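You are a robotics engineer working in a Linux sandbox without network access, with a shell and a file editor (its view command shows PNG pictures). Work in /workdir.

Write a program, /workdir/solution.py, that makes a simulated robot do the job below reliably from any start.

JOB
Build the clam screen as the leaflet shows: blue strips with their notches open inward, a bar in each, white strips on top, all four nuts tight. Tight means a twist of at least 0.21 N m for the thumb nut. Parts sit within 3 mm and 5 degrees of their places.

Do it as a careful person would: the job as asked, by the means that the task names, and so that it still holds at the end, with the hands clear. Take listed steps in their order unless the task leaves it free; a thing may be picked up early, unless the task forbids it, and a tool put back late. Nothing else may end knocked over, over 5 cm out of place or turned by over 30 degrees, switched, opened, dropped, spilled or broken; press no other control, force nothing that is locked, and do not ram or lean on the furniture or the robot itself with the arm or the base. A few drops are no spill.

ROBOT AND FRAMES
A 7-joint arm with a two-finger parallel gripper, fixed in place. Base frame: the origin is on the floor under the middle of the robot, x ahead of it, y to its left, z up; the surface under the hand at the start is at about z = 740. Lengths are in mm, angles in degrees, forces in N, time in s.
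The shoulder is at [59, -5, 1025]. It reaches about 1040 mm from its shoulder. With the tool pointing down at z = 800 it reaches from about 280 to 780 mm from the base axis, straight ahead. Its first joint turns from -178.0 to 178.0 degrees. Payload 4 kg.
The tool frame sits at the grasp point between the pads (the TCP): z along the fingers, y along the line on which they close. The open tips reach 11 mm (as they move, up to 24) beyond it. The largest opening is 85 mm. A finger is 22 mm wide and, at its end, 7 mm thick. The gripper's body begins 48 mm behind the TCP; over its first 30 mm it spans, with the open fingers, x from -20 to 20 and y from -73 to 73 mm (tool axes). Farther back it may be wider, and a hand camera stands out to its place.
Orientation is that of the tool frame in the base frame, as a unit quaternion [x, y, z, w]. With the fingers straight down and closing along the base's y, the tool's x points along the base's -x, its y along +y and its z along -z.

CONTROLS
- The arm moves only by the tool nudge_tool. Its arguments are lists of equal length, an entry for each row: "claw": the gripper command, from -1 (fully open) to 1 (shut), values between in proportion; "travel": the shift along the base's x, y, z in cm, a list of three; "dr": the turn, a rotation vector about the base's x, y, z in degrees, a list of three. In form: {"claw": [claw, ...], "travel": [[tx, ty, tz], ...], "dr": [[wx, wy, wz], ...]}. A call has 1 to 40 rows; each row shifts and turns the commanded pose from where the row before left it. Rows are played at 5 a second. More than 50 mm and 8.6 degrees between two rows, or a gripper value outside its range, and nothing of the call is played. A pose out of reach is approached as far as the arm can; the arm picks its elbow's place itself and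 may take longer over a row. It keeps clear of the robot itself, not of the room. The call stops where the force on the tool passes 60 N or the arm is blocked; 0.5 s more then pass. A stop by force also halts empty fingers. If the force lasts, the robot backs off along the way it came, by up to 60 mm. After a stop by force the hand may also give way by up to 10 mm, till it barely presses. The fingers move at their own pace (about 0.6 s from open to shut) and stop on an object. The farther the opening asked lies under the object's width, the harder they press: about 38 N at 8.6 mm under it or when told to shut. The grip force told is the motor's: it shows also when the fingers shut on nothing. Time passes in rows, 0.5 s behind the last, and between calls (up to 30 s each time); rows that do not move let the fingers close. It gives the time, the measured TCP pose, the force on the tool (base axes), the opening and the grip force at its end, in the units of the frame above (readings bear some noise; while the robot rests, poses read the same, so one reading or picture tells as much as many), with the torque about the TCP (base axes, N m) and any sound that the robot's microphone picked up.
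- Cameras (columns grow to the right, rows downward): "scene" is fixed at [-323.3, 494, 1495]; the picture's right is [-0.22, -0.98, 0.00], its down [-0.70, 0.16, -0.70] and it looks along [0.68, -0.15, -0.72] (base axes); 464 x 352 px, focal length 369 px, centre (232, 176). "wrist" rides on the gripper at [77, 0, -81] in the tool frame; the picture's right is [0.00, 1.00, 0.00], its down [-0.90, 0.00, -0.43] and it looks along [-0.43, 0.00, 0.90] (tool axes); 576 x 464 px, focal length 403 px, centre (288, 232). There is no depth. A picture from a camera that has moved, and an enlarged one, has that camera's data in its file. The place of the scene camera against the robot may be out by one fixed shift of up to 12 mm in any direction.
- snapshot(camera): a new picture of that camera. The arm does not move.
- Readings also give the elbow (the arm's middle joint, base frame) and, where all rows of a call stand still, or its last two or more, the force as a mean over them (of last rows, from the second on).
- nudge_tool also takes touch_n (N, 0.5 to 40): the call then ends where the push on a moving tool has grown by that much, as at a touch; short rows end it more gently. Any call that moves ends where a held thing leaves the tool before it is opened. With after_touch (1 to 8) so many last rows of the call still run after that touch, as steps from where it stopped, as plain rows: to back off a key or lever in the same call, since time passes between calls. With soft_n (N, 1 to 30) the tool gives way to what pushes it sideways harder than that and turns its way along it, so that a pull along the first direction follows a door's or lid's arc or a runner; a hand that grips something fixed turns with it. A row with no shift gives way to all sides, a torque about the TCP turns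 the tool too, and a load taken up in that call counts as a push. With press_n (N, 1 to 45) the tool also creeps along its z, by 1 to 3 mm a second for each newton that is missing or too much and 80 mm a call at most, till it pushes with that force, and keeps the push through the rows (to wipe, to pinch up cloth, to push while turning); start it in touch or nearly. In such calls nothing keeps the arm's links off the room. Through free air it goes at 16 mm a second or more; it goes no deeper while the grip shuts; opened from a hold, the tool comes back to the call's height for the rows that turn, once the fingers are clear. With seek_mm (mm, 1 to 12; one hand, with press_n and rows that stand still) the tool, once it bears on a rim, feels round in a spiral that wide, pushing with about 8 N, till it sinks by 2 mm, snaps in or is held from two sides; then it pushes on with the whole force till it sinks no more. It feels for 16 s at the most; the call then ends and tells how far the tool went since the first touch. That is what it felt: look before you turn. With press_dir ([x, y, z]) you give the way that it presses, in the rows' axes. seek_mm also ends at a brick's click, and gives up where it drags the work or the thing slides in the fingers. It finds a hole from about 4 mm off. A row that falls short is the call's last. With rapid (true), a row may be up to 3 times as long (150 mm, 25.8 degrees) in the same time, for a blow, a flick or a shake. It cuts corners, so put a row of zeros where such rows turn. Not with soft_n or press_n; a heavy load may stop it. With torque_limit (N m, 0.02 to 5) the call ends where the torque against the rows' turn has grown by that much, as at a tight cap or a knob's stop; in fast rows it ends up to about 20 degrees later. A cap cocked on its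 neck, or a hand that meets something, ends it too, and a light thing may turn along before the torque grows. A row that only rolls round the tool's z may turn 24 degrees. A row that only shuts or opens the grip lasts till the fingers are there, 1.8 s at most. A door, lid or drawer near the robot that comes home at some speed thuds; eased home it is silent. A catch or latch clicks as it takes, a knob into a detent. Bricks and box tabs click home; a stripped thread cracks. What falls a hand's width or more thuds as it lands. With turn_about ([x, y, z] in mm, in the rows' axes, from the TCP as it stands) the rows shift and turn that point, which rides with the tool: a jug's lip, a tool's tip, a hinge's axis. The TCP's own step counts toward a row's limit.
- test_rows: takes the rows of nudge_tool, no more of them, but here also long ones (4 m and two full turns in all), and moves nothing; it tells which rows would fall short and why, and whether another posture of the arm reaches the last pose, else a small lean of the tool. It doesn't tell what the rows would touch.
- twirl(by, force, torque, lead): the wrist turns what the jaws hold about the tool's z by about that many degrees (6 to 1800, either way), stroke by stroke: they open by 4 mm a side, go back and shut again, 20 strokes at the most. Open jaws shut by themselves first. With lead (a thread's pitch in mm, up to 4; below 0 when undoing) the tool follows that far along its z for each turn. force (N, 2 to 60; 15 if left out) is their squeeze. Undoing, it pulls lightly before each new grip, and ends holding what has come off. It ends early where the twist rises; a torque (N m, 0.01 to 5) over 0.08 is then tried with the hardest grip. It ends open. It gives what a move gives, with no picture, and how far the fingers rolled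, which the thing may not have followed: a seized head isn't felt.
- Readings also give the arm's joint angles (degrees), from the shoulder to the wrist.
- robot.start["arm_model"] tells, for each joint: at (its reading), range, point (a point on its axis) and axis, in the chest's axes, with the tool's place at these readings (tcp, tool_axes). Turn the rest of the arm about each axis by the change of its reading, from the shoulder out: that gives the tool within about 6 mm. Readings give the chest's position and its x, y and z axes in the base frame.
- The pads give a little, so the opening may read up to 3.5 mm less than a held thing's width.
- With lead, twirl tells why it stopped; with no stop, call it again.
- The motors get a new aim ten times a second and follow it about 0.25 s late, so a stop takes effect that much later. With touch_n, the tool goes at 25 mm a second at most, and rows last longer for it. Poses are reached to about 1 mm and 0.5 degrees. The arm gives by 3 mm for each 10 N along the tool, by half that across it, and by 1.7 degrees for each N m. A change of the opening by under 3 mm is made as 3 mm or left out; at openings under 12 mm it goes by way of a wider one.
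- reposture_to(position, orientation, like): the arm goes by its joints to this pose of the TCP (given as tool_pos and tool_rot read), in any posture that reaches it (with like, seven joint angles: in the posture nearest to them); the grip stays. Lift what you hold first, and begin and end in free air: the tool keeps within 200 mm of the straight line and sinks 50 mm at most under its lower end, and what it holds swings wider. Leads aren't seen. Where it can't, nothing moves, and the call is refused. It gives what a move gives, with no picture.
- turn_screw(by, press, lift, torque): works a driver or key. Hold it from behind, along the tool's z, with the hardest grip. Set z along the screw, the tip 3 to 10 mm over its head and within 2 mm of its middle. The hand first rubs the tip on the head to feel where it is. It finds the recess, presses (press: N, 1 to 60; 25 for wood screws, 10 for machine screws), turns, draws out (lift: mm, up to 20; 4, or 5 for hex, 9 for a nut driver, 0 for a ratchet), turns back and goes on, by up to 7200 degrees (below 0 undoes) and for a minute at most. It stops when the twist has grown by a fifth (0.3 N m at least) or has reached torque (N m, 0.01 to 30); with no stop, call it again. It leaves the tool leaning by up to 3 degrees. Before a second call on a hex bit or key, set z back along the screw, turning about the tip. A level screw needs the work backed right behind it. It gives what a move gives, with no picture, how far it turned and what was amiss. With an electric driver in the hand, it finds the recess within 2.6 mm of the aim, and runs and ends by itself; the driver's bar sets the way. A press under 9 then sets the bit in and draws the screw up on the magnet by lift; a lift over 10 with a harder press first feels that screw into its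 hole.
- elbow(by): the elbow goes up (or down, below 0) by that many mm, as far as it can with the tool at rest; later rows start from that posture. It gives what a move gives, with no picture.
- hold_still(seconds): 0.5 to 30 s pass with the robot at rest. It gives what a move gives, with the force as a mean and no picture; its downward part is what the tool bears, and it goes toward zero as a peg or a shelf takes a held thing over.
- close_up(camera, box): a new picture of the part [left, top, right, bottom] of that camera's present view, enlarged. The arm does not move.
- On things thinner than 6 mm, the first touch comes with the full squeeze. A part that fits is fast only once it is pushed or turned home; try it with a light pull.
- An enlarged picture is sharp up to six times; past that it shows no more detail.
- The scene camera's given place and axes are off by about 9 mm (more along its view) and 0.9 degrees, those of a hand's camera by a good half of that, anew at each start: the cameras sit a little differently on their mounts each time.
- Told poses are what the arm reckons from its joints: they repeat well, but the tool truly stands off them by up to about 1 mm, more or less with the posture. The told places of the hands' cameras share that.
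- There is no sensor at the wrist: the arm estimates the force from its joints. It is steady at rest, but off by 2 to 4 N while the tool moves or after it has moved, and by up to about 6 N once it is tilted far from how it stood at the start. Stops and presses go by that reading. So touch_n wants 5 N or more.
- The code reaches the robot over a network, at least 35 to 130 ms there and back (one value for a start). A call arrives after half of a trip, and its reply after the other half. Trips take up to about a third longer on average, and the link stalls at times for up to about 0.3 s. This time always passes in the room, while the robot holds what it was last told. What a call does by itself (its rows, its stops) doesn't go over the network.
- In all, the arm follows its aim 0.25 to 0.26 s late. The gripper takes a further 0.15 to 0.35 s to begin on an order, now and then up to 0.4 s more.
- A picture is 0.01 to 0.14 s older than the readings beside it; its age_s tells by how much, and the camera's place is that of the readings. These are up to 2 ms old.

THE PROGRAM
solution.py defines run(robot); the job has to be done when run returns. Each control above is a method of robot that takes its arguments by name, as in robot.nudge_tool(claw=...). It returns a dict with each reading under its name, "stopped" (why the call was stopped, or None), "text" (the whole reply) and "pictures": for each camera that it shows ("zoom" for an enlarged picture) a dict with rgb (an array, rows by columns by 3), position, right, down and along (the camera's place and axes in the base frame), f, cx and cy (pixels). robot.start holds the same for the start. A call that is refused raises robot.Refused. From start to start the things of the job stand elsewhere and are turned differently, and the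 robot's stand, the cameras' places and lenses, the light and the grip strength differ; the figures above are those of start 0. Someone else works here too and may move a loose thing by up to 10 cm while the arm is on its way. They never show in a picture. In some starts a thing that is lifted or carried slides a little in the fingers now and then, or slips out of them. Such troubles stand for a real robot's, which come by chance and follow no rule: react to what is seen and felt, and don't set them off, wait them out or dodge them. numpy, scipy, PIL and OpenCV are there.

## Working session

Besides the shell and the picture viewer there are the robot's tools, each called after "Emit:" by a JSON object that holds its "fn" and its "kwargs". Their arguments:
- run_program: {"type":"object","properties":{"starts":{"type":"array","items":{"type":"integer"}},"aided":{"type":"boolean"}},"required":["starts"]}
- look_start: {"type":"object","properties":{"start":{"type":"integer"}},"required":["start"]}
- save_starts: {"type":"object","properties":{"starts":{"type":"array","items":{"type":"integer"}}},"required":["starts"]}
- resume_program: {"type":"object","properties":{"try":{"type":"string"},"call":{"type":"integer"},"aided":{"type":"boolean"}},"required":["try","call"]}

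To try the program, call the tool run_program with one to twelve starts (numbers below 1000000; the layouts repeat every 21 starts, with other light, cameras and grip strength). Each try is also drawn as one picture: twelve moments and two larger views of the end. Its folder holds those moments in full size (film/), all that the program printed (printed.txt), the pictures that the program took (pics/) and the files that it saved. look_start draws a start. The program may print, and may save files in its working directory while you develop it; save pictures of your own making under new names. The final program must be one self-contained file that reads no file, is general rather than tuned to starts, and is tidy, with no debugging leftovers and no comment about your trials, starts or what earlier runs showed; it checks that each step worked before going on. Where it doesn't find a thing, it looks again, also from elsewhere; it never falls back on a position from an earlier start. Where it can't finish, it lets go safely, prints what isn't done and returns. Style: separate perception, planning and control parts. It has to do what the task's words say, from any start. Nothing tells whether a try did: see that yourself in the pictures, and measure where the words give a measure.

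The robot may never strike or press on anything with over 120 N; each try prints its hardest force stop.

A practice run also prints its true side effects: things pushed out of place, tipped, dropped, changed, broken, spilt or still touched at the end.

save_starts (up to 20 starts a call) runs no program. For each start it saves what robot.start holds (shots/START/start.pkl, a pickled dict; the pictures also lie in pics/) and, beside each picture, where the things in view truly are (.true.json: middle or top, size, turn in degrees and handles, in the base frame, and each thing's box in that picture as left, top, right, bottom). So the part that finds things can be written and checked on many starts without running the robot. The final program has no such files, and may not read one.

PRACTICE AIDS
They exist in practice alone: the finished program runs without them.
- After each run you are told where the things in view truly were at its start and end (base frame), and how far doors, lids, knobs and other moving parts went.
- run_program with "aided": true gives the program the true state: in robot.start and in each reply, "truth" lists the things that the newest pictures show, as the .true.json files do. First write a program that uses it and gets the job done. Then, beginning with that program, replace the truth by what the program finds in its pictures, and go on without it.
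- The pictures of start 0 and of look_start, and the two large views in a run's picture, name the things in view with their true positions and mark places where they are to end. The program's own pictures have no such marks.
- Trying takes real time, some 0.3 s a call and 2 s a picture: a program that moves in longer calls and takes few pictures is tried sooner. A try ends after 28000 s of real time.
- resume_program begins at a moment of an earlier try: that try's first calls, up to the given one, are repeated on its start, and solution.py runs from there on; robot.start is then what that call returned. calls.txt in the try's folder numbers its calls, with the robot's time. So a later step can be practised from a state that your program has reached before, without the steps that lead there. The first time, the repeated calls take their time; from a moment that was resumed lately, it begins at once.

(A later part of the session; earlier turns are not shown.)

```bash
cd /workdir && cat src/30_plan.py src/40_arm.py
```

```text
# ------------------------------------------------------------------ planning

TRANSIT = TABLE + 105.0
HOVER = 26.0
OPENINGS = {"blue": (40, 34, 30), "white": (40, 34, 30), "bar": (24, 20), "nut": (44, 38)}
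MARKS = {"blue": (STUD_X, 15.2), "white": (STUD_X, 10.0), "bar": (91.5, 10.0)}
TIP_HEIGHT = {"blue": 2.7, "white": 2.5, "bar": -0.7, "nut": 5.5}

SURVEY = ([(azimuth, 560, 1290, 0, 34, 0) for azimuth in (96, 68, 40, 12, -16, -44)]
          + [(azimuth, 455, 1200, 0, 8, 0) for azimuth in (-40, -6, 28, 62, 96)])


def seats():
    """All places to fill, in the frame's axes and in the leaflet's order."""
    rails = [Part(kind, Pose((0, side * STUD_Y, SEAT[kind])), side * (kind == "blue"))
             for kind in ("blue", "white") for side in (1, -1)]
    bars = [Part("bar", Pose.level(x, 0, SEAT["bar"], 90)) for x in NOTCHES]
    nuts = [Part("nut", Pose((x * STUD_X, y * STUD_Y, STUD_TOP - NUT_ENTRY)))
            for x, y in ((1, 1), (-1, -1), (-1, 1), (1, -1))]
    return rails[:2] + bars + rails[2:] + nuts


def beside(seat):
    """Where a held part waits so that one picture shows both it and the frame, in the frame's axes."""
    inward = -np.sign(seat.pose.p[1]) * np.array([0.0, 1.0, 0.0])
    shift = {"bar": (25, 0), "nut": (-40, 0)}.get(seat.kind, (25, 45))
    return seat.pose.moved(shift[0] * seat.pose.R[:, 0] + shift[1] * inward).at_height(STUD_TOP + 12)


def finger_points(opening):
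    inner, tip = opening / 2, fingertip(opening)
    levels = ((tip, 0), (tip, 7), (tip / 2, 10), (0, 0), (-8, 14), (-16, 23), (-25, 32), (-36, 36))
    return np.vstack([lattice((-11, 0, 11), (-inner - y, inner + y), z) for z, y in levels])


HAND_BODY = np.vstack([
    lattice((-20, 20), np.linspace(-73, 73, 7), (-48, -78)),
    lattice((55, 80, 102), (-25, 0, 25), (-68, -112)),
    *[50 * unit(np.arange(0.0, 360.0, 30.0)) - depth * UP for depth in (100, 160, 220, 300)]])


@dataclass
class Box:
    pose: Pose
    low: tuple
    high: tuple

    def distance(self, points):
        local = self.pose.inverse(points)
        gap = np.maximum(self.low - local, local - self.high)
        return float((np.linalg.norm(np.maximum(gap, 0), axis=-1) + np.minimum(gap.max(-1), 0)).min())


def part_box(part):
    length, width, height = SIZE[part.kind]
    return Box(part.pose, (-length / 2, -width / 2, 0), (length / 2, width / 2, height))


def frame_boxes(frame):
    boxes = []
    for half in (frame, frame @ Pose.level(heading=180)):
        boxes += [Box(half, (-FRAME_HALF[0], RAIL_INNER, 0), (*FRAME_HALF, RAIL_TOP)),
                  Box(half, (PLATE_INNER, -FRAME_HALF[1], 0), (*FRAME_HALF, PLATE_TOP))]
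        boxes += [Box(half @ Pose((x, STUD_Y, 0)), (-4, -4, 0), (4, 4, STUD_TOP)) for x in (-STUD_X, STUD_X)]
    return boxes


def leaflet_boxes(leaflet):
    board = leaflet @ Pose(R=euler("y", np.degrees(np.arctan2(LEAFLET_DEPTH, LEAFLET_TOP))))
    return [Box(board, (0, -LEAFLET_HALF, 0), (80, LEAFLET_HALF, np.hypot(LEAFLET_DEPTH, LEAFLET_TOP))),
            Box(leaflet, (0, -LEAFLET_HALF, 0), (LEAFLET_DEPTH + 20, LEAFLET_HALF, 12))]


ROBOT_BASE = Box(Pose(), (-200, -80, 0), (125, 240, 1100))


@dataclass
class Grasp:
    """How to take a part and where it then goes; pick and hold are the tool in the part's axes."""
    part: Part
    pick: Pose
    hold: Pose
    opening: float
    seat: Part


class Reach:
    """What the arm can do, from its link lengths, with the elbow up."""

    def __init__(self, start):
        model = start["arm_model"]
        points = np.array(model["point"] + [model["tcp"]]) + start["chest position"]
        self.shoulder = np.r_[points[0, :2], points[1, 2]]
        self.upper, self.fore, self.hand = np.linalg.norm(points[[3, 5, 7]] - points[[1, 3, 5]], axis=1)

    def azimuth(self, point):
        return bearing(point - self.shoulder)

    def joints(self, tool):
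        """The joint angles for a pose, or None if the wrist is too far or too near."""
        wrist = tool((0, 0, -self.hand)) - self.shoulder
        distance, radial = np.linalg.norm(wrist), unit(bearing(wrist))
        if not 280 < distance < self.upper + self.fore - 12:
            return None
        rise = np.arcsin(wrist[2] / distance) + np.arccos(
            (self.upper ** 2 + distance ** 2 - self.fore ** 2) / (2 * self.upper * distance))
        upper, sideways = np.cos(rise) * radial + np.sin(rise) * UP, np.cross(UP, radial)
        forearm = (wrist - self.upper * upper) / self.fore
        x, y, z = tool.R.T
        return np.degrees([np.arctan2(radial[1], radial[0]), np.pi / 2 - rise, 0, np.arccos(upper @ forearm),
                           np.arctan2(z @ sideways, z @ np.cross(sideways, forearm)), np.arccos(z @ forearm),
                           np.arctan2(y @ forearm, x @ forearm)])

    def effort(self, tool):
        """How awkward a pose is: 0 when easy, infinite when out of reach."""
        joints = self.joints(tool)
        if joints is None:
            return np.inf
        _, lean, _, elbow, swing, bend, twist = np.abs(joints)
        if joints[1] < 10 or swing > 65 or not 12 < bend < 108:
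            return np.inf
        return float(2 * (ramp(elbow, 36, 21) + ramp(elbow, 130, 140) + ramp(swing, 30, 65) + ramp(bend, 30, 12)
                          + ramp(twist, 135, 180)) + twist / 200)

    def stance(self, tool, twist_near=0.0):
        """(azimuth, radius, height, twist, pitch, roll) of a pose."""
        azimuth = self.azimuth(tool.p)
        heading, pitch, roll = hand_angles(tool)
        twist = twist_near + wrap(heading - azimuth - twist_near)
        return np.array([azimuth, span(tool.p, self.shoulder), tool.p[2], twist, pitch, roll])

    def pose(self, stance):
        azimuth, radius, height, twist, pitch, roll = stance
        return hand_pose(self.shoulder + radius * unit(azimuth), azimuth + twist, pitch, roll).at_height(height)


class Planner:
    """Chooses viewpoints, grasps, routes and resting places that are in reach and clear."""

    def __init__(self, scene, eye, reach):
        self.scene, self.eye, self.reach = scene, eye, reach

    def obstacles(self, but=None):
        scene, boxes = self.scene, [ROBOT_BASE]
        if scene.leaflet:
            boxes += leaflet_boxes(scene.leaflet)
        if scene.frame:
            boxes += frame_boxes(scene.frame) + [part_box(part) for part in scene.covers]
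        return boxes + [part_box(part) for part in scene.loose if part is not but]

    def clearance(self, tools, opening, held=None, but=None, boxes=None):
        own = np.vstack([HAND_BODY, finger_points(opening)] + ([held.outline(count=21)] if held else []))
        points = np.vstack([tool(own) for tool in tools])
        return min(box.distance(points) for box in boxes or self.obstacles(but))

    # routes

    def route(self, start, wrist_angle, goal, opening, held):
        """Poses from start to goal: up to carrying height, round the robot, and down."""
        a = self.reach.stance(start, wrist_angle)
        b = self.reach.stance(goal, a[3])
        if abs(b[3]) > 185:
            b = self.reach.stance(goal)
        first, last = (np.r_[s[:2], max(s[2], TRANSIT), s[3:]] for s in (a, b))
        wanted = min(12.0, self.clearance([self.reach.pose(s) for s in (first, last)], opening, held) - 1)
        best = None
        for via in self._detours(first, last, held):
            poses = self._through([first, *via, last])
            merit = min(wanted, self.clearance(poses, opening, held))
            merit -= 100 * np.mean([np.isinf(self.reach.effort(pose)) for pose in poses[1:]])
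            if best is None or merit > best[0]:
                best = merit, via
            if merit >= wanted:
                break
        return self._through([a, first, *best[1], last, b])[1:]

    @staticmethod
    def _detours(first, last, held):
        yield []
        for height, radius in ((0, 520), (0, 450), (0, 380), (0, 600), (TABLE + 200, 480), (TABLE + 330, 520)):
            out, back = (np.r_[s[0], radius, max(s[2], height), s[3], s[4:] * bool(held)] for s in (first, last))
            yield [out, back]
            yield [out, np.r_[out[:3], back[3:]], back]
            yield [out, np.r_[back[:3], out[3:]], back]

    def _through(self, stances):
        poses = [self.reach.pose(stances[0])]
        for a, b in zip(stances, stances[1:]):
            azimuth, radius, height, twist, pitch, roll = b - a
            length = np.linalg.norm((np.radians(azimuth) * max(a[1], b[1]), radius, height))
            count = int(np.ceil(max(length / 42, np.hypot(azimuth + twist, np.hypot(pitch, roll)) / 7.5) - 1e-3))
            poses += [self.reach.pose(a + (b - a) * k / count) for k in range(1, count + 1)]
        return poses

    # viewpoints

    def viewpoint(self, points, distance, heading, across=None, held=None):
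        """A pose that shows these points, with little turning from heading; across asks for a slanted view."""
        middle, options = (points.min(0) + points.max(0)) / 2, []
        pitches = [hand_angles(held.pose.inverse)[1]] if held else range(-25, 46, 10)
        for turn, pitch, aside in itertools.product(range(-180, 180, 20), pitches, (0,) if across is None else (0, -0.4, 0.4)):
            hand = hand_pose((0, 0, 0), heading + turn, pitch)
            camera = hand @ self.eye.mount
            ray = camera.R @ (aside, -0.19, 1) / np.linalg.norm((aside, 0.19, 1))
            slant = np.hypot(*ray[:2]) if across is None else 4 * abs(abs(ray @ across) - 0.42)
            for farther in (1.0, 1.2, 1.45):
                tool = hand.moved(middle - farther * distance * ray - camera.p)
                local = (tool @ self.eye.mount).inverse(points)
                right, down = (local[:, :2] / local[:, 2:]).T
                if np.abs(right).max() < 0.62 and -0.52 < down.min() and down.max() < 0.15:
                    options.append((self.reach.effort(tool) + 3 * slant + 2 * farther + abs(turn) / 250, tool))
                    break
        for cost, tool in sorted(options, key=lambda option: option[0]):
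            if cost < np.inf and self.clearance([tool], FULL_OPENING, held) > 20:
                return tool
        raise Trouble("there is no place to look from")

    def calibration_poses(self):
        """Poses that show the frame's nearest corners from close by, with the hand turned different ways."""
        corners = self.scene.frame(lattice((-STUD_X + 20, STUD_X - 20), (-STUD_Y + 15, STUD_Y - 15), RAIL_TOP))
        corner = min(corners, key=lambda point: abs(span(point, self.reach.shoulder) - 470))
        poses = []
        for twist, distance, pitch in ((0, 220, 15), (-100, 190, 10), (-100, 135, 0), (100, 135, 0), (100, 190, 10)):
            hand = hand_pose((0, 0, 0), self.reach.azimuth(corner) + twist, pitch)
            camera = hand @ self.eye.mount
            tool = hand.moved(corner - distance * camera.R @ (0, -0.15, 0.99) - camera.p)
            tool = tool.at_height(max(tool.p[2], TRANSIT))
            if self.reach.effort(tool) < np.inf and self.clearance([tool], FULL_OPENING) > 15:
                poses.append(tool)
        return poses

    # grasps

    def easiest(self, parts, seat):
        try:
            return self.grasp(parts, seat)[0]
        except Trouble:
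            return min(parts, key=lambda part: abs(span(part.pose.p, self.reach.shoulder) - 500))

    def tool_on(self, part, pitch, roll, opening):
        """The tool in a part's axes: the tips low on it, and its hole or end in the camera's sight."""
        hand = hand_pose((0, 0, 0), 0, pitch, roll)
        tip = hand((0, 0, fingertip(SIZE[part.kind][1])))
        lowest = hand(finger_points(opening))[:, 2].min()
        floor = 1.5 - (RACK_LIFT if part.pose.p[2] > TABLE + 1 and part.kind == "bar" else 0)
        z = max(TIP_HEIGHT[part.kind] - tip[2] - (part.kind == "nut") * 0.15 * abs(pitch), floor - lowest)
        pad = hand((0, 0, (z - SIZE[part.kind][2] * 0.6) / -hand.R[2, 2]))
        if part.kind == "nut":
            return hand.moved((-pad[0], -pad[1], z))
        mark_x, mark_z = MARKS[part.kind]
        camera = hand @ self.eye.mount
        ray = camera.R @ (0, -0.42, 1)
        sighted = camera.p + ray * (camera.p[2] + z - mark_z) / -ray[2]
        farthest = 26.0 if part.kind == "bar" else 95.0
        return hand.moved((min(mark_x - sighted[0], farthest - pad[0]), -pad[1], z))

    def grasp(self, parts, seat=None):
        """The easiest way to take one of these parts such that it can then go to this seat."""
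        kind, options = parts[0].kind, []
        turns = range(0, 360, 30) if kind == "nut" else (0, 180)
        rolls = {"bar": (0, -8, 8, -15, 15), "nut": (0,)}.get(kind, (0, -7, 7))
        for pitch in (0, -7, 7, -14, 14, -20, 20):
            hold = self.tool_on(parts[0], pitch, 0, OPENINGS[kind][0])
            ways = [(self._seat_effort(way, hold), way) for way in map(seat.turned, turns)] if seat else [(0, None)]
            for part, turn, roll in itertools.product(parts, turns, rolls):
                turned = part.turned(turn)
                cost, way = min((item for item in ways if not (seat and turned.wall) or item[1].wall == turned.wall),
                                key=lambda item: item[0])
                if cost < np.inf:
                    tool = turned.pose @ self.tool_on(part, pitch, roll, OPENINGS[kind][0])
                    cost += (abs(pitch) / 7) ** 1.5 / 2 + abs(roll) / (10 if kind == "bar" else 2.5)
                    cost += max(self.reach.effort(tool), self.reach.effort(tool.at_height(TRANSIT)))
                    options.append((cost, part, turned, pitch, roll, way))
        options = sorted((option for option in options if option[0] < np.inf), key=lambda option: option[0])
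        for margin in (3.0, 1.0):
            for _, part, turned, pitch, roll, way in options[:120]:
                for opening in OPENINGS[kind]:
                    pick = self.tool_on(part, pitch, roll, opening)
                    tool = turned.pose @ pick
                    if self.clearance([tool, tool.moved(8 * UP), tool.moved(HOVER * UP)], opening, but=part) > margin:
                        return part, Grasp(turned, pick, self.tool_on(part, pitch, 0, opening), opening, way)
        raise Trouble(f"found no way to take the {kind}")

    def _seat_effort(self, seat, hold):
        frame = self.scene.frame
        tools = [frame @ seat.pose @ hold, frame @ beside(seat) @ hold]
        if self.clearance(tools, OPENINGS[seat.kind][0], boxes=leaflet_boxes(self.scene.leaflet)) < 8:
            return np.inf
        return max(self.reach.effort(tool) for tool in tools + [tools[0].at_height(TRANSIT)])

    # moving the frame, and things out of its way

    def workable(self, frame, spare=0.0):
        """Whether the upright hand can turn right round over each stud."""
        for stud in frame(lattice((-STUD_X, STUD_X), (-STUD_Y, STUD_Y), SEAT["nut"] + 28)):
            outward = unit(self.reach.azimuth(stud))
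            for shift in (spare * outward + 30 * UP, -spare * outward):
                if np.isinf(self.reach.effort(hand_pose(stud + shift, bearing(outward)))):
                    return False
            sweep = stud + 106 * unit(np.arange(0.0, 360.0, 10.0)) + 68 * UP
            if leaflet_boxes(self.scene.leaflet)[0].distance(sweep) < 8 + spare:
                return False
        return True

    def frame_move(self):
        """The nearest workable place for the frame, and the nuts that lie in the way to it."""
        frame, best = self.scene.frame, None
        steps = lattice(np.arange(-200, 201, 8), np.arange(-200, 201, 8), np.arange(-27, 28, 3))
        costs = np.hypot(np.hypot(steps[:, 0], steps[:, 1]), 2.5 * steps[:, 2])
        for k in np.argsort(costs):
            if best and costs[k] > best[0]:
                break
            goal = Pose.level(*(frame.p[:2] + steps[k, :2]), TABLE, frame.heading + steps[k, 2])
            corners = goal(lattice((-FRAME_HALF[0], FRAME_HALF[0]), (-FRAME_HALF[1], FRAME_HALF[1]), 0))
            near_enough = max(span(corner, self.reach.shoulder) for corner in corners) < self.reach.upper + self.reach.fore
            if near_enough and self.scene.inset(corners).min() > 5 and self.workable(goal, 8.0):
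                blocking = self.in_the_way(goal)
                if all(part.kind == "nut" for part in blocking) and (not best or costs[k] + 40 * len(blocking) < best[0]):
                    best = costs[k] + 40 * len(blocking), goal, blocking
        if not best:
            raise Trouble("found no place for the frame within reach")
        return best[1:]

    def in_the_way(self, goal):
        """The loose parts that the frame would crowd on its way to goal."""
        frame = self.scene.frame
        areas = [Box(frame.toward(goal, share), (-FRAME_HALF[0], -FRAME_HALF[1], -50), (*FRAME_HALF, 50))
                 for share in np.linspace(0, 1, 5)]
        blocking = []
        for part in self.scene.loose:
            gaps = [area.distance(part.outline()) for area in areas]
            if min(gaps) < min(gaps[0] - 2, 40 if part.kind == "bar" else 24):
                blocking.append(part)
        return blocking

    def rail_hold(self, goal):
        """The tool, in the frame's axes, for drawing the frame to goal by a rail."""
        frame, options = self.scene.frame, []
        for x, y, heading in itertools.product((0, -40, 40, -80, 80), (-STUD_Y, STUD_Y), (0, 180)):
            hold = hand_pose((x, y, 30), heading)
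            tools = [frame @ hold, goal @ hold]
            if self.clearance(tools[:1], 46) > 3:
                options.append((max(self.reach.effort(tool.at_height(TRANSIT)) for tool in tools) + abs(x) / 40, hold))
        cost, hold = min(options, key=lambda option: option[0], default=(np.inf, None))
        if np.isinf(cost):
            raise Trouble("can't get hold of the frame")
        return hold

    def free_spot(self, held, frame):
        """A tool pose that sets the held part down on bare table, clear of this place of the frame too."""
        boxes = self.obstacles() + [Box(pose, (-FRAME_HALF[0], -FRAME_HALF[1], 0), (*FRAME_HALF, 50))
                                    for pose in (frame, self.scene.frame)]
        options = []
        for azimuth, radius, twist in itertools.product(range(-50, 101, 3), range(340, 700, 25), (0, 45, -45, 90, -90)):
            place = Pose.level(*(self.reach.shoulder + radius * unit(azimuth))[:2], TABLE, azimuth + twist)
            outline = held.at(place).outline()
            if self.scene.inset(outline).min() > 25:
                room = min(box.distance(outline) for box in boxes)
                tool = place @ held.pose.inverse
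                if room > 22:
                    options.append((self.reach.effort(tool.at_height(TRANSIT)) + self.reach.effort(tool)
                                    - min(room, 60) / 10 + span(place.p, frame.p) / 300, tool))
        for cost, tool in sorted(options, key=lambda option: option[0]):
            if cost < np.inf and self.clearance([tool], OPENINGS[held.kind][0]) > 8:
                return tool
        raise Trouble("found no free spot on the table")


# ------------------------------------------------------------------- control

class Slip(Trouble):
    """The held part has left the fingers."""


class Arm:
    """Plays poses on the robot, and keeps track of the pose that it is commanded to."""

    TOUCH = 8.0

    def __init__(self, robot):
        self.robot = robot
        self.opening = FULL_OPENING
        self._read(robot.start)

    def _read(self, reply, aim=None):
        self.pose = Pose(reply["tool_pos"], Rotation.from_quat(reply["tool_rot"]).as_matrix())
        self.width, self.joints = reply["width"], reply["joint angles"]
        self.aim = self.pose if aim is None or reply["stopped"] else aim
        return reply

    def _play(self, poses, openings=None, **options):
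        """Runs through the poses, a row each; returns why it was stopped, if it was."""
        openings = openings or [self.opening] * len(poses)
        holding = self.opening == openings[-1] == 0 and self.width > 5
        for k in range(0, len(poses), 40):
            path, self.opening = [self.aim] + poses[k:k + 40], openings[k:k + 40][-1]
            stopped = self._read(self.robot.nudge_tool(
                claw=[1 - 2 * opening / FULL_OPENING for opening in openings[k:k + 40]],
                travel=[((b.p - a.p) / 10).tolist() for a, b in zip(path, path[1:])],
                dr=[a.turn_to(b).tolist() for a, b in zip(path, path[1:])], **options), path[-1])["stopped"]
            if holding and (self.width < 5 or "left" in (stopped or "")):
                raise Slip("the part slipped out of the fingers")
            if stopped:
                return stopped
        return None

    @staticmethod
    def _line(start, goal, pace):
        count = max(np.linalg.norm(goal.p - start.p) / pace, np.linalg.norm(start.turn_to(goal)) / 7.5, 1)
        return [start.toward(goal, share) for share in np.linspace(0, 1, int(np.ceil(count)) + 1)[1:]]

    def follow(self, poses, opening=None):
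        """Moves through free air and comes to rest; a new opening is taken at carrying height."""
        poses = self._line(self.aim, poses[0], 45) + poses[1:] + poses[-1:] * 2
        high = np.maximum.accumulate([pose.p[2] > TRANSIT - 2 for pose in poses])
        stopped = self._play(poses, [opening if up and opening is not None else self.opening for up in high])
        miss, turn = np.linalg.norm(self.pose.p - self.aim.p), np.linalg.norm(self.aim.turn_to(self.pose))
        self.aim = self.aim.toward(self.pose, 1.0 if miss > 2 or turn > 0.6 else 0.3)
        if stopped:
            raise Trouble(f"the arm was stopped: {stopped}")
        if miss > 12 or turn > 5:
            raise Trouble("the arm fell short of its goal")

    def move(self, goal, pace=40.0):
        self.follow(self._line(self.aim, goal, pace))

    def rise(self, height, pace=25.0):
        self.move(self.aim.moved(height * UP), pace)

    def settle(self, goal, mark=(0, 0, 0)):
        """Brings this point of the tool exactly to goal; always from above, because of the joints' friction."""
        above = goal.moved(8 * UP)
        for _ in range(3):
            self.follow(self._line(self.aim, above, 40) + self._line(above, goal, 4))
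            if span(self.pose(mark), goal(mark)) < 0.55 and np.abs(self.pose.turn_to(goal)).max() < 0.2:
                return

    def feel(self, *goals, pace=4.0, force=TOUCH):
        """Moves gently through these poses; returns whether a touch ended the move."""
        poses = [pose for a, b in zip((self.aim,) + goals, goals) for pose in self._line(a, b, pace)]
        return bool(self._play(poses, touch_n=force))

    def lower_to(self, height, pace=4.0, force=TOUCH):
        return self.feel(self.aim.at_height(height), pace=pace, force=force)

    def seek(self, radius):
        """Presses down and feels round for a hole."""
        self._play([self.aim] * 4, press_n=9, seek_mm=radius, press_dir=[0, 0, -1])
        self.aim = self.pose

    def grip(self, opening):
        """Opens or shuts the fingers; returns their width."""
        self._play([self.aim], [opening])
        return self.width

    def straighten(self, joints):
        """Takes this posture again if the elbow has wandered aside and the robot finds a way."""
        if abs(self.joints[2]) > 35 or self.joints[5] < 0:
            with contextlib.suppress(self.robot.Refused):
                self._read(self.robot.reposture_to(position=self.aim.p.tolist(), like=joints.tolist(),
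                                                   orientation=Rotation.from_matrix(self.aim.R).as_quat().tolist()))

    def twirl(self, torque):
        """Screws a nut on for some strokes; returns the turn and whether the torque was reached."""
        reply = self._read(self.robot.twirl(by=1800, lead=THREAD, torque=torque))
        self.opening = self.width
        return abs(reply["fingers rolled"]), "torque asked for" in (reply["stopped"] or "")
```

```bash
cd /workdir && cat src/50_build.py; cat dev/tail.py; cat dev/lib.py dev/rep.py dev/tr.sh dev/ed.py
```

```text
# ------------------------------------------------------------------- the job

GRIP_WIDTH = {"blue": 22.0, "white": 22.0, "bar": 10.0, "nut": 26.5}
NUT_TORQUE = 0.4


class Builder:
    """Carries out the leaflet's steps and checks each of them."""

    def __init__(self, robot):
        self.arm = Arm(robot)
        self.eye = Eye(robot, self.arm)
        self.scene = Scene()
        self.reach = Reach(robot.start)
        self.planner = Planner(self.scene, self.eye, self.reach)
        self.todo = seats()
        self.held = None

    def build(self):
        self.get_bearings()
        self.bring_frame_in_reach()
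        while self.todo:
            self.fit(self.todo[0])
            self.todo.pop(0)

    def retry(self, step, *arguments, times=5):
        for left in reversed(range(times)):
            try:
                return step(*arguments)
            except Trouble as trouble:
                if not left:
                    raise
                self.recover(trouble)

    def recover(self, trouble):
        if isinstance(trouble, Slip) and self.held:
            where = self.arm.pose @ self.held.pose
            self.scene.loose.append(Part(self.held.kind, Pose.level(*where.p[:2], TABLE, where.heading), 0, 0.0))
            self.held = None
        if self.arm.pose.p[2] < TRANSIT - 3:
            if not self.held and self.arm.opening == 0:
                self.arm.grip(self.arm.width + 12)
            self.arm.rise(TRANSIT - self.arm.pose.p[2])

    # looking

    def travel(self, goal, opening=None):
        arm = self.arm
        arm.follow(self.planner.route(arm.aim, arm.joints[6], goal, max(arm.width, opening or 0), self.held), opening)

    def look_from(self, tool):
        self.travel(tool, None if self.held else FULL_OPENING)
        if not self.held and tool.p[2] > TRANSIT + 60:
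            self.arm.straighten(self.reach.joints(tool))
        return self.eye.look()

    def look_at(self, points, distance, across=None):
        return self.look_from(self.planner.viewpoint(points, distance, self.arm.pose.heading, across, self.held))

    def survey(self, shift=0.0):
        return [self.look_from(self.reach.pose(np.add(stance, (-shift, -shift, 0, 0, 0, 0)))) for stance in SURVEY]

    def get_bearings(self):
        """Finds everything, and learns from the frame how the camera sits on the hand."""
        views = []
        for shift in (0, 14, 7):
            views += self.survey(shift)
            self.eye.tie_to_arm(views)
            if self.scene.note_fixtures(views):
                break
        else:
            raise Trouble("can't find the frame and the leaflet")
        self.retry(self.calibrate)
        frame = self.scene.frame
        self.scene.note_fixtures(views)
        self.scene.frame = frame
        for view in views:
            self.scene.note_parts(view)

    def calibrate(self):
        views = [self.spot_frame()]
        for tool in self.planner.calibration_poses():
            views.append(self.look_from(tool))
            self.scene.frame = self.eye.calibrate(views, self.scene.frame, (14, 8, 4, 2, 1) if len(views) < 4 else (4, 2, 1))
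        self.eye.tie_to_arm(views)

    def spot_frame(self):
        """Looks at the whole frame, following it if it has been moved."""
        for distance in (330, 420, 480):
            known = self.scene.frame
            view = self.look_at(known(lattice(*[(-half, half) for half in FRAME_HALF], RAIL_TOP)), distance)
            view = view.without([self.held.within(view.tool)] if self.held else [])
            for _, pose in Chart(view).find("frame")[:1]:
                self.scene.frame = Pose.level(*pose.p[:2], TABLE, known.heading + wrap(pose.heading - known.heading, 180))
                if span(pose.p, known.p) < 30:
                    return view
        raise Trouble("can't find the frame")

    def find_frame(self):
        view = self.spot_frame()
        self.scene.frame = Gauge(view).frame(self.scene.frame, self.scene.covers, 4.0)
        return view

    # the frame

    def bring_frame_in_reach(self):
        for _ in range(8):
            if self.planner.workable(self.scene.frame):
                return
            self.retry(self.clear_or_draw)
        raise Trouble("can't bring the frame within reach")

    def clear_or_draw(self):
        """Takes one nut out of the frame's way or, if none is, draws the frame nearer."""
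        goal, blocking = self.planner.frame_move()
        if self.held or blocking:
            if not self.held:
                self.pick(blocking[0].kind, None, blocking[0])
            return self.set_down(goal)
        self.scene.note_parts(self.find_frame())
        if self.planner.in_the_way(goal):
            return
        hold = self.planner.rail_hold(goal)
        tool = self.scene.frame @ hold
        self.travel(tool.moved(40 * UP), 46)
        if self.arm.lower_to(tool.p[2]) or abs(self.arm.grip(0) - (FRAME_HALF[1] - RAIL_INNER)) > 4:
            raise Trouble("missed the frame's rail")
        self.arm.move(goal @ hold, pace=8)
        self.scene.frame = goal
        self.arm.grip(46)
        self.find_frame()

    # taking parts

    def find(self, kind, seat, wanted):
        """Looks at loose parts of this kind until one is seen whole; returns those in sight."""
        for attempt in range(10):
            known = [wanted] if wanted and not attempt else self.scene.of_kind(kind)
            if not known or attempt in (4, 7):
                for view in self.survey(5.0 * (attempt % 3)):
                    self.scene.note_parts(view)
                continue
            part = self.planner.easiest(known, seat)
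            seen = self.scene.note_parts(view := self.look_at(part.outline(12), 300))
            seen = [other for other in seen if other.kind == kind and not (wanted and span(other.pose.p, wanted.pose.p) > 25)]
            if kind == "blue":
                for other in seen:
                    other.wall = Gauge(view).wall_side(other.pose)
            if seen:
                return seen
            if wanted:
                raise Trouble(f"the {kind} is no longer there")
        raise Trouble(f"can't find a loose {kind}")

    def pick(self, kind, seat, wanted=None):
        source, grasp = self.planner.grasp(self.find(kind, seat, wanted), seat)
        part, arm = grasp.part, self.arm
        self.travel((part.pose @ grasp.pick).moved(HOVER * UP), grasp.opening)
        for _ in range(3):
            measured = Gauge(self.eye.look()).part(part, held=False)
            part = part.at(Pose.level(*measured.p[:2], part.pose.p[2], measured.heading))
            tool = part.pose @ grasp.pick
            if span(tool.p, arm.aim.p) < 4 and abs(arm.aim.turn_to(tool)[2]) < 2:
                break
            arm.move(tool.moved(HOVER * UP))
        if arm.feel(tool.moved((HOVER - 4) * UP), tool, pace=6) and arm.pose.p[2] > tool.p[2] + 2.5:
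            raise Trouble(f"the fingers met something beside the {kind}")
        rest = arm.pose.p[2] - tool.p[2]
        if not -3.5 < arm.grip(0) - GRIP_WIDTH[kind] < 2.5:
            raise Trouble(f"missed the {kind}")
        self.scene.loose.remove(source)
        self.held, self.seat = part.at(grasp.hold.moved(rest * UP).inverse), grasp.seat
        arm.rise(24, pace=8)

    def gauge_held(self, view):
        measured = Gauge(view).part(self.held.within(view.tool), held=True)
        self.held = self.held.at(view.tool.inverse @ measured)

    def let_go(self, opening):
        self.arm.grip(opening)
        self.held = None

    def set_down(self, frame):
        tool = self.planner.free_spot(self.held, frame)
        self.travel(tool.moved(HOVER * UP))
        self.arm.lower_to(tool.p[2] - 2, pace=3)
        self.scene.loose.append(self.held.at(tool @ self.held.pose))
        self.let_go(OPENINGS[self.held.kind][-1])

    # fitting parts

    def fit(self, seat):
        self.retry(self.fetch_and_seat, seat, times=8)
        self.scene.fitted.append(seat)

    def fetch_and_seat(self, seat):
        if not self.held:
            self.pick(seat.kind, seat)
        self.line_up()
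        {"blue": self.seat_strip, "white": self.seat_strip, "bar": self.seat_bar, "nut": self.seat_nut}[seat.kind]()

    def tool_for(self, place):
        """The tool's pose that puts the held part at this place in the frame's axes."""
        return self.scene.frame @ place @ self.held.pose.inverse

    def line_up(self):
        """Measures the held part and the frame in one picture."""
        self.travel(self.tool_for(beside(self.seat)))
        view = self.eye.look()
        self.gauge_held(view)
        try:
            self.scene.frame = Gauge(view).frame(self.scene.frame, self.scene.covers + [self.held.within(view.tool)])
        except Trouble:
            self.find_frame()
            raise

    def hover(self, height):
        """Holds the part exactly over its seat, with its underside this far above the table."""
        mark = self.held.pose((STUD_X if self.held.kind in ("blue", "white") else 0, 0, 0))
        self.arm.settle(self.tool_for(self.seat.pose.at_height(height)), mark)

    def lower_held(self, height, pace=4.0, force=Arm.TOUCH):
        """Lowers the part's underside toward this height; returns how high it ends."""
        above = self.arm.pose.p[2] - (self.arm.pose @ self.held.pose).p[2] + TABLE
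        self.arm.lower_to(above + height, pace, force)
        return self.arm.pose.p[2] - above

    def seat_strip(self):
        seat, holes = self.seat, lattice((-STUD_X, STUD_X), 0, 0)
        self.hover(STUD_TOP + 4)
        self.lower_held(STUD_TOP - 7, pace=2)
        self.gauge_held(view := self.eye.look())
        if self.held.within(view.tool).pose(holes)[:, 2].max() > TABLE + STUD_TOP - 3:
            raise Trouble("the strip didn't pass over both studs")
        if all(self.lower_held(SEAT[seat.kind] - 1, force=11) > SEAT[seat.kind] + 3 for _ in range(3)):
            raise Trouble("the strip binds on the studs")
        if seat.kind == "blue":
            self.arm.feel(self.arm.aim.moved(self.scene.frame.R[:, 1] * np.sign(seat.pose.p[1]) * 1.2), pace=0.6)
        self.let_go(36)
        self.inspect(seat)

    def seat_bar(self):
        self.hover(SEAT["bar"] + 14)
        if self.lower_held(SEAT["bar"] - 3, pace=3) > SEAT["bar"] + 3:
            raise Trouble("the bar didn't drop into its notches")
        self.let_go(22)
        self.inspect(self.seat)

    def seat_nut(self):
        self.hover(STUD_TOP + 4)
        entered = STUD_TOP - NUT_ENTRY + 2.5
        if self.lower_held(STUD_TOP - NUT_ENTRY - 3, pace=2) > entered:
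            self.arm.seek(3)
            if (self.arm.pose @ self.held.pose).p[2] - TABLE > entered:
                raise Trouble("the nut didn't find the stud")
        self.let_go(44)
        self.arm.rise(HOVER)
        self.tighten(self.seat)

    def tighten(self, seat):
        nut = seat.within(self.scene.frame)
        nut = nut.at(Pose.level(*nut.pose.p, self.arm.pose.heading))
        grip = self.planner.tool_on(nut, 0, 0, 44)
        self.arm.move((nut.pose @ grip).moved(HOVER * UP))
        tool = Gauge(self.eye.look()).part(nut, held=False) @ grip
        self.arm.settle(tool.moved(16 * UP))
        if self.arm.lower_to(tool.p[2]):
            raise Trouble("the fingers met something beside the nut")
        turned = 0
        for _ in range(8):
            turn, tight = self.arm.twirl(NUT_TORQUE)
            turned += turn
            if tight:
                break
        self.arm.rise(HOVER + 6)

    def inspect(self, seat):
        """Looks at a fitted part from the side, where a wrong height shows as a wrong place."""
        part = seat.within(self.scene.frame)
        view = self.look_at(part.outline(8), 240, across=part.pose.R[:, 1])
        self.scene.frame = Gauge(view).frame(self.scene.frame, self.scene.covers + [part])
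        if Gauge(view).lift(seat.within(self.scene.frame)) > 4:
            raise Trouble(f"the {seat.kind} part doesn't lie in its place")

    def withdraw(self):
        if self.held:
            self.set_down(self.scene.frame)
        self.travel(self.reach.pose((self.reach.azimuth(self.arm.pose.p), 470, TABLE + 330, 0, 0, 0)))


def run(robot):
    builder = Builder(robot)
    try:
        builder.build()
    except (Trouble, robot.Refused) as trouble:
        missing = ", ".join(seat.kind for seat in builder.todo)
        print(f"Not finished: {trouble}. Still to fit: {missing}.")
    try:
        builder.withdraw()
    except (Trouble, robot.Refused) as trouble:
        print(f"Could not withdraw the hand: {trouble}.")


# ---- dev logging
import pickle as _pk, time as _tm, traceback as _tb
np.set_printoptions(suppress=True, linewidth=200, precision=2)
_LOG = open("log.txt", "w", buffering=1); _S = dict(t=0.0, calls=0, pic=0, depth=0, b=None); _REC = []
def _say(*a): print(f"{_S['t']:7.1f} c{_S['calls']:<4}" + " " * _S["depth"], *a, file=_LOG)
def _fmt(x):
    if isinstance(x, Pose): return str(np.r_[x.p, Rotation.from_matrix(x.R).as_euler("ZYX", degrees=True)])
    if isinstance(x, Part): return f"{x.kind}{_fmt(x.pose)}w{x.wall}"
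    if isinstance(x, View): return f"pic{x.index}"
    if isinstance(x, (list, tuple)): return "[" + ",".join(map(_fmt, x[:4])) + "]"
    if isinstance(x, Grasp): return f"pick{x.pick.p}{np.array(hand_angles(x.pick))} o{x.opening}"
    if isinstance(x, float): return f"{x:.2f}"
    if isinstance(x, np.ndarray) and x.size > 6: return "pts"
    return str(x)[:100]
class _Robot:
    def __init__(s, r): s._r = r; s.start = r.start; s.Refused = r.Refused
    def __getattr__(s, name):
        def call(**k):
            _S["calls"] += 1
            try: o = getattr(s._r, name)(**k)
            except s._r.Refused as e: _say("REFUSED", name, e); raise
            _S["t"] = o.get("time", _S["t"])
            if o.get("truth"): _S["truth"] = o["truth"]
            extra = {x: o[x] for x in o if x not in ("stopped", "text", "time", "tool_pos", "tool_rot", "wrist_force", "wrist_torque", "width", "grasp_force", "joint angles", "elbow", "chest position", "chest axes", "pictures", "truth", "mean force") and not x.startswith("joints allow")}
            if name != "snapshot":
                opts = {x: k[x] for x in k if x not in ("claw", "travel", "dr")}
                odd = [l for l in o["text"].split("\n") if ":" not in l[:60]]
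                _say(".", name[:5], len(k.get("claw", "")), opts or "", o["tool_pos"], "F", o["wrist_force"], "w", o["width"], "q", [round(q) for q in o["joint angles"]], (o["stopped"] or "")[:110], extra or "", [l[:200] for l in odd if l != o["stopped"]] or "")
            return o
        return call
def _wrap(cls, name, quiet=False):
    f = getattr(cls, name)
    def g(self, *a, **k):
        if not quiet: _say(">", name, *map(_fmt, a))
        if cls is Builder and name in ("fit", "bring_frame_in_reach", "seat_strip", "seat_bar", "seat_nut", "tighten", "withdraw"): _checkpoint(name)
        if cls is Gauge: _REC.append((name, self.view.index, _pk.dumps((a, k))))
        _S["depth"] += 1
        try: r = f(self, *a, **k)
        except Trouble as e:
            _S["depth"] -= 1
            if not getattr(e, "told", 0): _say("!! TROUBLE", name, f"pic{_S['pic']}", e); e.told = 1
            raise
        _S["depth"] -= 1
        if quiet: _say("=", name, f"pic{_S['pic']}", _fmt(r))
        if name == "gauge_held": g_ = self.held.pose.inverse; _say("  grip", g_.p, np.array(hand_angles(g_)))
        if cls is Eye and name == "calibrate": _say("  mount", _fmt(self.nominal.inverse @ self.mount))
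        if name in ("get_bearings",): _say("  leaflet", _fmt(self.scene.leaflet), [(p.kind, round(p.score, 2)) for p in self.scene.loose]); _say("  nuts", [p.pose.p for p in self.scene.of_kind("nut")])
        return r
    setattr(cls, name, g)
_VIEWS = {}; _CHECK = []
def _checkpoint(name):
    b = _S["b"]
    _CHECK.append((name, _S["calls"], _pk.dumps(dict(b={k: v for k, v in b.__dict__.items() if k not in ("arm", "eye", "scene", "reach", "planner")}, scene=b.scene.__dict__, eye={k: v for k, v in b.eye.__dict__.items() if k not in ("robot", "arm")}, claw=b.arm.opening, aim=b.arm.aim, reach=b.reach.__dict__))))
_look = Eye.look
def _look2(self):
    v = _look(self); _S["pic"] += 1; v.index = _S["pic"]
    _VIEWS[v.index] = dict(call=_S["calls"], width=self.arm.width, reading=(v.reading.p, v.reading.R), eye=[(self.nominal.p, self.nominal.R), (self.mount.p, self.mount.R), self.offset], table=self.table_colour, truth=_S.pop("truth", None))
    return v
Eye.look = _look2
for _n, _f in list(vars(Builder).items()):
    if callable(_f) and _n not in ("__init__", "retry", "travel", "look_from", "look_at", "tool_for", "build", "let_go"): _wrap(Builder, _n, _n in ("gauge_held", "lower_held"))
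for _n, _f in list(vars(Gauge).items()):
    if callable(_f) and _n[0] != "_": _wrap(Gauge, _n, True)
_wrap(Eye, "calibrate", True); _wrap(Planner, "grasp", True); _wrap(Planner, "frame_move", True)
_init = Builder.__init__
def _init2(self, robot):
    if _RESUME: robot.start = dict(robot.start, **_RESUME["start"])
    _init(self, robot); _S["b"] = self
    if _RESUME:
        import base64, io
        class U(_pk.Unpickler):
            def find_class(s, m, n): return globals()[n] if n in ("Pose", "Part", "Grasp") else super().find_class(m, n)
        st = U(io.BytesIO(base64.b64decode(_RESUME["state"]))).load()
        self.__dict__.update(st["b"]); self.scene.__dict__.update(st["scene"]); self.eye.__dict__.update(st["eye"]); self.arm.opening = st["claw"]; self.arm.aim = st["aim"]; self.reach.__dict__.update(st["reach"])
        self.get_bearings = lambda: None; _S["calls"] = _RESUME["call"]
Builder.__init__ = _init2
_run = run
def run(robot):
    import sys, types
    m = sys.modules.setdefault(Pose.__module__, types.ModuleType(Pose.__module__))
    for c in (Pose, Part, Grasp): setattr(m, c.__name__, c)
    try: _run(_Robot(robot))
    except Exception: _say(_tb.format_exc()); raise
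    finally:
        _say("cpu", _tm.process_time()); _pk.dump(dict(views=_VIEWS, rec=_REC, check=_CHECK), open("log.pkl", "wb"))
        print("troubles:", sum("!! TROUBLE" in l for l in open("log.txt")))
_RESUME = None
import glob,pickle,sys,time,numpy as np
np.set_printoptions(suppress=True,linewidth=200,precision=2)
exec(''.join(open(f).read() for f in sorted(glob.glob('/workdir/src/*.py'))))
from PIL import Image,ImageDraw
class FakeEye:
    def __init__(s):
        s.nominal=Pose((77,0,-80.9),euler('xyz',-25.5,0,90)); s.mount=s.nominal; s.offset=np.zeros(3); s.slack=10; s.table_colour=np.array([95,150,100.])
KIND={'screen frame':'frame','steel bar':'bar','notched strip':'blue','clamp strip':'white','thumb nut':'nut'}
def truths(L):
    T=[]
    for l in L:
        for t in (l.get('truth') or l['o'].get('truth') or []):
            k=KIND.get(t['name']); c=np.array(t['centre'])
            if k and not any(k==a and span(c,b)<5 for a,b,_ in T): T.append((k,c,t['yaw']+(90 if k=='bar' else 0)))
    return T
def outline(view,kind,pose,im,col):
    if kind=='leaflet': P=[(0,-212,0),(0,212,0),(157,212,267),(157,-212,267)]
    else:
        a,b,h=(332,200,20) if kind=='frame' else SIZE[kind]; P=[(-a/2,-b/2,h),(a/2,-b/2,h),(a/2,b/2,h),(-a/2,b/2,h)]
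    cv2.polylines(im,[(view.project(pose(P))*16).astype(np.int32)],True,col,1,cv2.LINE_AA,4)

TRACES=[]
_Trace=Trace
class Trace(_Trace):
    def __init__(s,view,tone,pose,edges,reach,least=0.1):
        super().__init__(view,tone,pose,edges,reach,least); s.pose,s.edges=pose,edges; TRACES[:]=[s]
def overlay(v,z=1):
    im=cv2.resize(v.rgb.astype(np.uint8),None,fx=z,fy=z,interpolation=cv2.INTER_CUBIC)
    cs,_=cv2.findContours(cv2.resize(v.clear,None,fx=z,fy=z,interpolation=cv2.INTER_NEAREST),cv2.RETR_LIST,cv2.CHAIN_APPROX_SIMPLE); cv2.drawContours(im,cs,-1,(255,0,255),1)
    for tr in TRACES:
        for p in tr.view.project(tr.pose(tr.edges[:,0])): cv2.circle(im,tuple(((p+.5)*z-.5).clip(-1e4,1e4).round().astype(int).tolist()),1,(255,0,0),-1)
        for p in tr.pixels: cv2.circle(im,tuple(((p+.5)*z-.5).round().astype(int).tolist()),1,(255,255,0),-1)
    TRACES.clear()
    return im
def sheet(ims,cols,f='/tmp/a.png'):
    ims=list(ims)+[np.zeros_like(ims[0])]*(-len(ims)%cols)
    Image.fromarray(np.vstack([np.hstack(ims[i:i+cols]) for i in range(0,len(ims),cols)])).save(f)

import json,io
class _U(pickle.Unpickler):
    def find_class(s,m,n): return globals()[n] if n in ('Pose','Part','Grasp') else super().find_class(m,n)
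def unp(b): return _U(io.BytesIO(b)).load()
def show(p): return np.r_[p.p,Rotation.from_matrix(p.R).as_euler('ZYX',degrees=True)]
class Run:
    def __init__(s,d):
        s.d=glob.glob(f'/workdir/runs/{d}*')[0]; s.log=pickle.load(open(s.d+'/log.pkl','rb')); s.files=[f for f in sorted(glob.glob(s.d+'/pics/*wrist.png'),key=lambda f:int(f.split('/')[-1].split('_')[0])) if not f.split('/')[-1].startswith('000')]
        s.files=s.files[len(s.files)-len(s.log['views']):]
    def view(s,k):
        m=s.log['views'][k]; f=s.files[k-1]; j=json.load(open(f[:-4]+'.json')); j['rgb']=np.array(Image.open(f).convert('RGB'))
        e=FakeEye(); e.nominal=Pose(*m['eye'][0]); e.mount=Pose(*m['eye'][1]); e.offset=m['eye'][2]; e.table_colour=m['table']
        return View(j,e,Pose(*m['reading']),m['width'])
    def calls(s,k=None): return [(n,i,unp(b)) for n,i,b in s.log['rec'] if k is None or i==k]
    def state(s,k):
        c=s.log['views'][k]['call']; return unp([b for n,cc,b in s.log['check'] if cc<=c][-1])
# rep.py run cols pic... : replays the gauge calls on these pictures
exec(open('/workdir/dev/lib.py').read())
R=Run(sys.argv[1]); ims=[]
for k in map(int,sys.argv[3:]):
    v=R.view(k); keep=[]
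    for n,_,(a,kw) in R.calls(k):
        try: r=getattr(Gauge(v),n)(*a,**kw); print(k,n,show(r) if isinstance(r,Pose) else r,end=' ')
        except Trouble as e: print(k,n,'TROUBLE',e,end=' ')
        print([(int(t.in_sight.sum()),int(t.found.sum())) for t in TRACES]); keep+=TRACES; TRACES.clear()
    TRACES[:]=keep; im=overlay(v); cv2.putText(im,str(k),(8,455),0,.7,(255,255,255),2); ims.append(im)
sheet(ims,int(sys.argv[2]))
#!/bin/bash
# tr.sh run [before] [after] [max] : log lines around troubles
grep -m ${4:-3} -B${2:-8} -A${3:-2} '!! TROUBLE' /workdir/runs/$1*/log.txt | sed -e 's/  */ /g' -e 's/ 0\. 0\. *\]/]/g' -e "s/{'touch_n': \([0-9.]*\)}/T\1/" -e 's/stopped in row \([0-9]*\): the force on the tool changed.*/TOUCH\1/' | cut -c1-${W:-190}
def sub(f,old,new):
    s=open(f).read(); assert old in s,(f,old[:70]); open(f,'w').write(s.replace(old,new))
def cut(f,a,b,new):
    s=open(f).read(); i=s.index(a); j=s.index(b,i) if b else len(s); open(f,'w').write(s[:i]+new+s[j:])
H,V,G,P,A,B=['/workdir/src/'+n+'.py' for n in ('00_head','10_view','20_gauge','30_plan','40_arm','50_build')]
T='/workdir/dev/tail.py'
```

```bash
cd /workdir && ls runs; W=200 dev/tr.sh 013_start7 16 6 2; echo ------; W=200 dev/tr.sh 013_start0 16 4 3
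```

```text
002_start0
004_start0
005_start0
006_start0
007_start100
007_start101
008_start100
008_start101
009_start105
009_start106
009_start107
009_start108
009_start109
009_start110
009_start111
009_start112
009_start113
009_start114
010_start115
010_start116
010_start117
010_start118
010_start119
010_start120
010_start121
010_start122
010_start123
010_start124
011_start0
011_start6
012_start0
012_start15
012_start19
012_start7
013_start0
013_start15
013_start19
013_start7
 101.3 c49 grip [71.44 -0.91 24.97] [ 0.15 -0.95 -0.05]
 101.3 c49 = frame pic20 [447.55 148.91 740. 92.8]
 101.3 c49 > seat_strip
 101.3 c49 > hover 61.50
 103.1 c50 . nudge 6 [359.7, 216.1, 826.3] F [0.7, -1.7, 1.3] w 22.0 q [29, 28, -10, 118, 9, 35, 48] 
 104.8 c51 . nudge 6 T8.0 [360.3, 216.3, 815.5] F [0.4, -1.1, 1.5] w 22.0 q [29, 30, -9, 118, 10, 33, 47] 
 104.8 c51 = lower_held pic20 50.46
 104.8 c52 = part pic21 [362.72 145.02 790.5 92.66 -0.08 0.04]
 104.8 c52 = gauge_held pic21 None
 104.8 c52 grip [71.47 -0.94 24.71] [ 0.24 -0.9 -0.08]
 106.4 c53 . nudge 8 T11 [360.7, 216.3, 806.2] F [1.2, -1.6, 3.0] w 22.0 q [29, 31, -9, 119, 10, 31, 47] TOUCH5
 106.4 c53 = lower_held pic21 41.48
 107.5 c54 . nudge 6 T11 [360.8, 216.3, 806.2] F [1.4, -1.2, 1.6] w 22.0 q [30, 31, -9, 119, 10, 31, 47] TOUCH3
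 107.5 c54 = lower_held pic21 41.38
 108.7 c55 . nudge 6 T11 [360.6, 216.3, 806.2] F [1.1, -1.0, 1.9] w 22.0 q [30, 31, -9, 119, 10, 31, 46] TOUCH3
 108.7 c55 = lower_held pic21 41.38
 108.7 c55 !! TROUBLE seat_strip pic21 the strip binds on the studs
 108.7 c55 > recover the strip binds on the studs
 110.0 c56 . nudge 4 [359.9, 216.4, 845.1] F [-0.7, -0.2, -0.2] w 22.0 q [28, 26, -11, 117, 9, 38, 48] 
 110.0 c56 > fetch_and_seat blue[ 0. 85. 20. 0.]w1
 110.0 c56 > line_up
 111.6 c57 . nudge 5 [403.8, 243.0, 834.2] F [0.3, -1.0, 0.7] w 22.0 q [28, 32, -10, 108, 10, 41, 48] 
 111.6 c58 = part pic22 [406.09 171.95 807.59 92.52 -1.04 0.04]
--
 111.6 c58 > seat_strip
 111.6 c58 > hover 61.50
 113.4 c59 . nudge 6 [360.3, 216.2, 825.8] F [0.2, -1.0, 1.4] w 22.0 q [30, 29, -10, 117, 11, 36, 46] 
 114.9 c60 . nudge 5 [360.3, 216.6, 826.3] F [0.9, -1.2, 1.4] w 22.0 q [30, 29, -10, 117, 11, 36, 46] 
 116.5 c61 . nudge 5 [360.4, 217.1, 826.3] F [-0.5, -0.2, 2.4] w 22.0 q [30, 29, -10, 117, 11, 36, 46] 
 118.2 c62 . nudge 6 T8.0 [359.7, 216.6, 815.0] F [1.5, -0.3, 0.5] w 22.0 q [29, 30, -10, 118, 11, 33, 46] 
 118.2 c62 = lower_held pic22 50.29
 118.2 c63 = part pic23 [362.52 145.02 789.69 92.91 -0.32 0.08]
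 118.2 c63 = gauge_held pic23 None
 118.2 c63 grip [71.68 -0.92 24.75] [ 0.51 -1.68 -0.15]
 120.5 c64 . nudge 8 T11 [360.9, 215.9, 791.9] F [0.4, -0.3, 3.5] w 22.0 q [31, 33, -8, 119, 13, 30, 44] TOUCH8
 120.5 c64 = lower_held pic23 26.88
 121.7 c65 . nudge 3 T11 [360.8, 215.9, 791.9] F [0.7, -0.8, 2.7] w 22.0 q [31, 33, -8, 119, 13, 30, 44] TOUCH3
 121.7 c65 = lower_held pic23 28.09
 122.9 c66 . nudge 3 T11 [360.7, 215.8, 791.9] F [0.8, -0.9, 2.7] w 22.0 q [31, 33, -8, 119, 13, 30, 44] TOUCH3
 122.9 c66 = lower_held pic23 27.99
 122.9 c66 !! TROUBLE seat_strip pic23 the strip binds on the studs
 122.9 c66 > recover the strip binds on the studs
 124.4 c67 . nudge 5 [360.4, 216.9, 845.6] F [-0.9, 1.1, -5.4] w 22.3 q [28, 27, -12, 116, 10, 40, 47] 
 124.4 c67 > fetch_and_seat blue[ 0. 85. 20. 0.]w1
 124.4 c67 > line_up
 126.0 c68 . nudge 5 [403.9, 243.4, 834.3] F [0.7, 0.0, -3.4] w 22.3 q [29, 32, -11, 108, 12, 42, 46] 
 126.0 c69 = part pic24 [405. 171.86 809.09 91.35 -0.76 -0.29]
------
 125.0 c66 > seat_strip
 125.0 c66 > hover 61.50
 126.9 c67 . nudge 6 [548.3, 372.1, 826.7] F [1.0, 0.6, -0.3] w 21.9 q [47, 53, 21, 65, -19, 64, -73] 
 128.4 c68 . nudge 5 [548.5, 372.1, 827.0] F [-0.5, 1.9, -0.8] w 21.9 q [47, 53, 21, 65, -19, 64, -73] 
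 130.0 c69 . nudge 5 [548.6, 372.1, 827.4] F [-0.3, 2.1, 1.0] w 21.9 q [47, 53, 21, 65, -19, 64, -72] 
 131.8 c70 . nudge 6 T8.0 [548.3, 371.7, 816.1] F [-0.1, 0.6, 0.5] w 21.9 q [47, 54, 21, 66, -19, 63, -72] 
 131.8 c70 = lower_held pic25 49.92
 131.8 c71 = part pic26 [497.03 427.07 789.48 -47.47 -0.26 -0.08]
 131.8 c71 = gauge_held pic26 None
 131.8 c71 grip [75.77 0.18 26.19] [ 0.2 -0.39 0.2 ]
 134.3 c72 . nudge 8 T11 [548.9, 372.4, 792.1] F [-1.1, 2.9, 2.2] w 21.9 q [46, 56, 20, 67, -20, 60, -71] TOUCH8
 134.3 c72 = lower_held pic26 25.79
 135.8 c73 . nudge 3 T11 [548.9, 372.4, 792.1] F [-1.0, 2.7, 1.8] w 21.9 q [46, 56, 20, 67, -20, 60, -72] TOUCH3
 135.8 c73 = lower_held pic26 27.01
 137.0 c74 . nudge 2 T11 [548.9, 372.4, 792.1] F [-1.0, 2.6, 1.7] w 21.9 q [46, 56, 20, 67, -20, 60, -72] TOUCH2
 137.0 c74 = lower_held pic26 26.81
 137.0 c74 !! TROUBLE seat_strip pic26 the strip binds on the studs
 137.0 c74 > recover the strip binds on the studs
 138.6 c75 . nudge 5 [548.9, 372.0, 845.5] F [-1.4, 2.1, -5.8] w 22.8 q [47, 52, 21, 65, -18, 65, -73] 
 138.6 c75 > fetch_and_seat blue[ 0. -85. 20. 0.]w-1
 138.6 c75 > line_up
 140.2 c76 . nudge 5 [532.6, 323.1, 835.4] F [1.2, 1.3, -5.3] w 22.4 q [44, 48, 20, 75, -18, 60, -68] 
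 140.2 c77 = part pic27 [478.06 381.36 808.14 -47.62 -1.34 -0.61]
 140.2 c77 = gauge_held pic27 None
 140.2 c77 grip [80.54 0.78 25.02] [ 0.12 -2.32 0.18]
 140.2 c77 !! TROUBLE frame pic27 the frame is not where it was
 140.2 c77 > find_frame
 140.2 c77 > spot_frame
 148.5 c78 . nudge 38 [379.7, 327.5, 1149.2] F [-0.9, 1.3, -1.6] w 22.4 q [21, 23, -42, 64, 16, 96, 154] 
 157.5 c80 . nudge 40 [383.5, 266.7, 1173.6] F [-1.0, 1.1, -1.7] w 22.4 q [46, 14, 12, 67, -5, 98, -118] 
 159.6 c81 . nudge 8 [384.2, 257.6, 1176.0] F [-1.0, 1.1, 0.0] w 22.4 q [51, 12, 17, 69, -4, 97, -162] 
 161.2 c83 . nudge 3 [388.3, 262.6, 1153.5] F [1.3, 1.9, 1.3] w 22.4 q [51, 13, 17, 72, -4, 93, -162] 
 161.2 c84 !! TROUBLE spot_frame pic30 can't find the frame
 161.2 c84 > recover can't find the frame
 161.2 c84 > fetch_and_seat blue[ 0. -85. 20. 0.]w-1
 161.2 c84 > line_up
 165.0 c85 . nudge 14 [527.2, 272.3, 836.0] F [1.0, 2.3, -0.6] w 22.4 q [30, 43, 3, 83, -5, 55, -72] 
```

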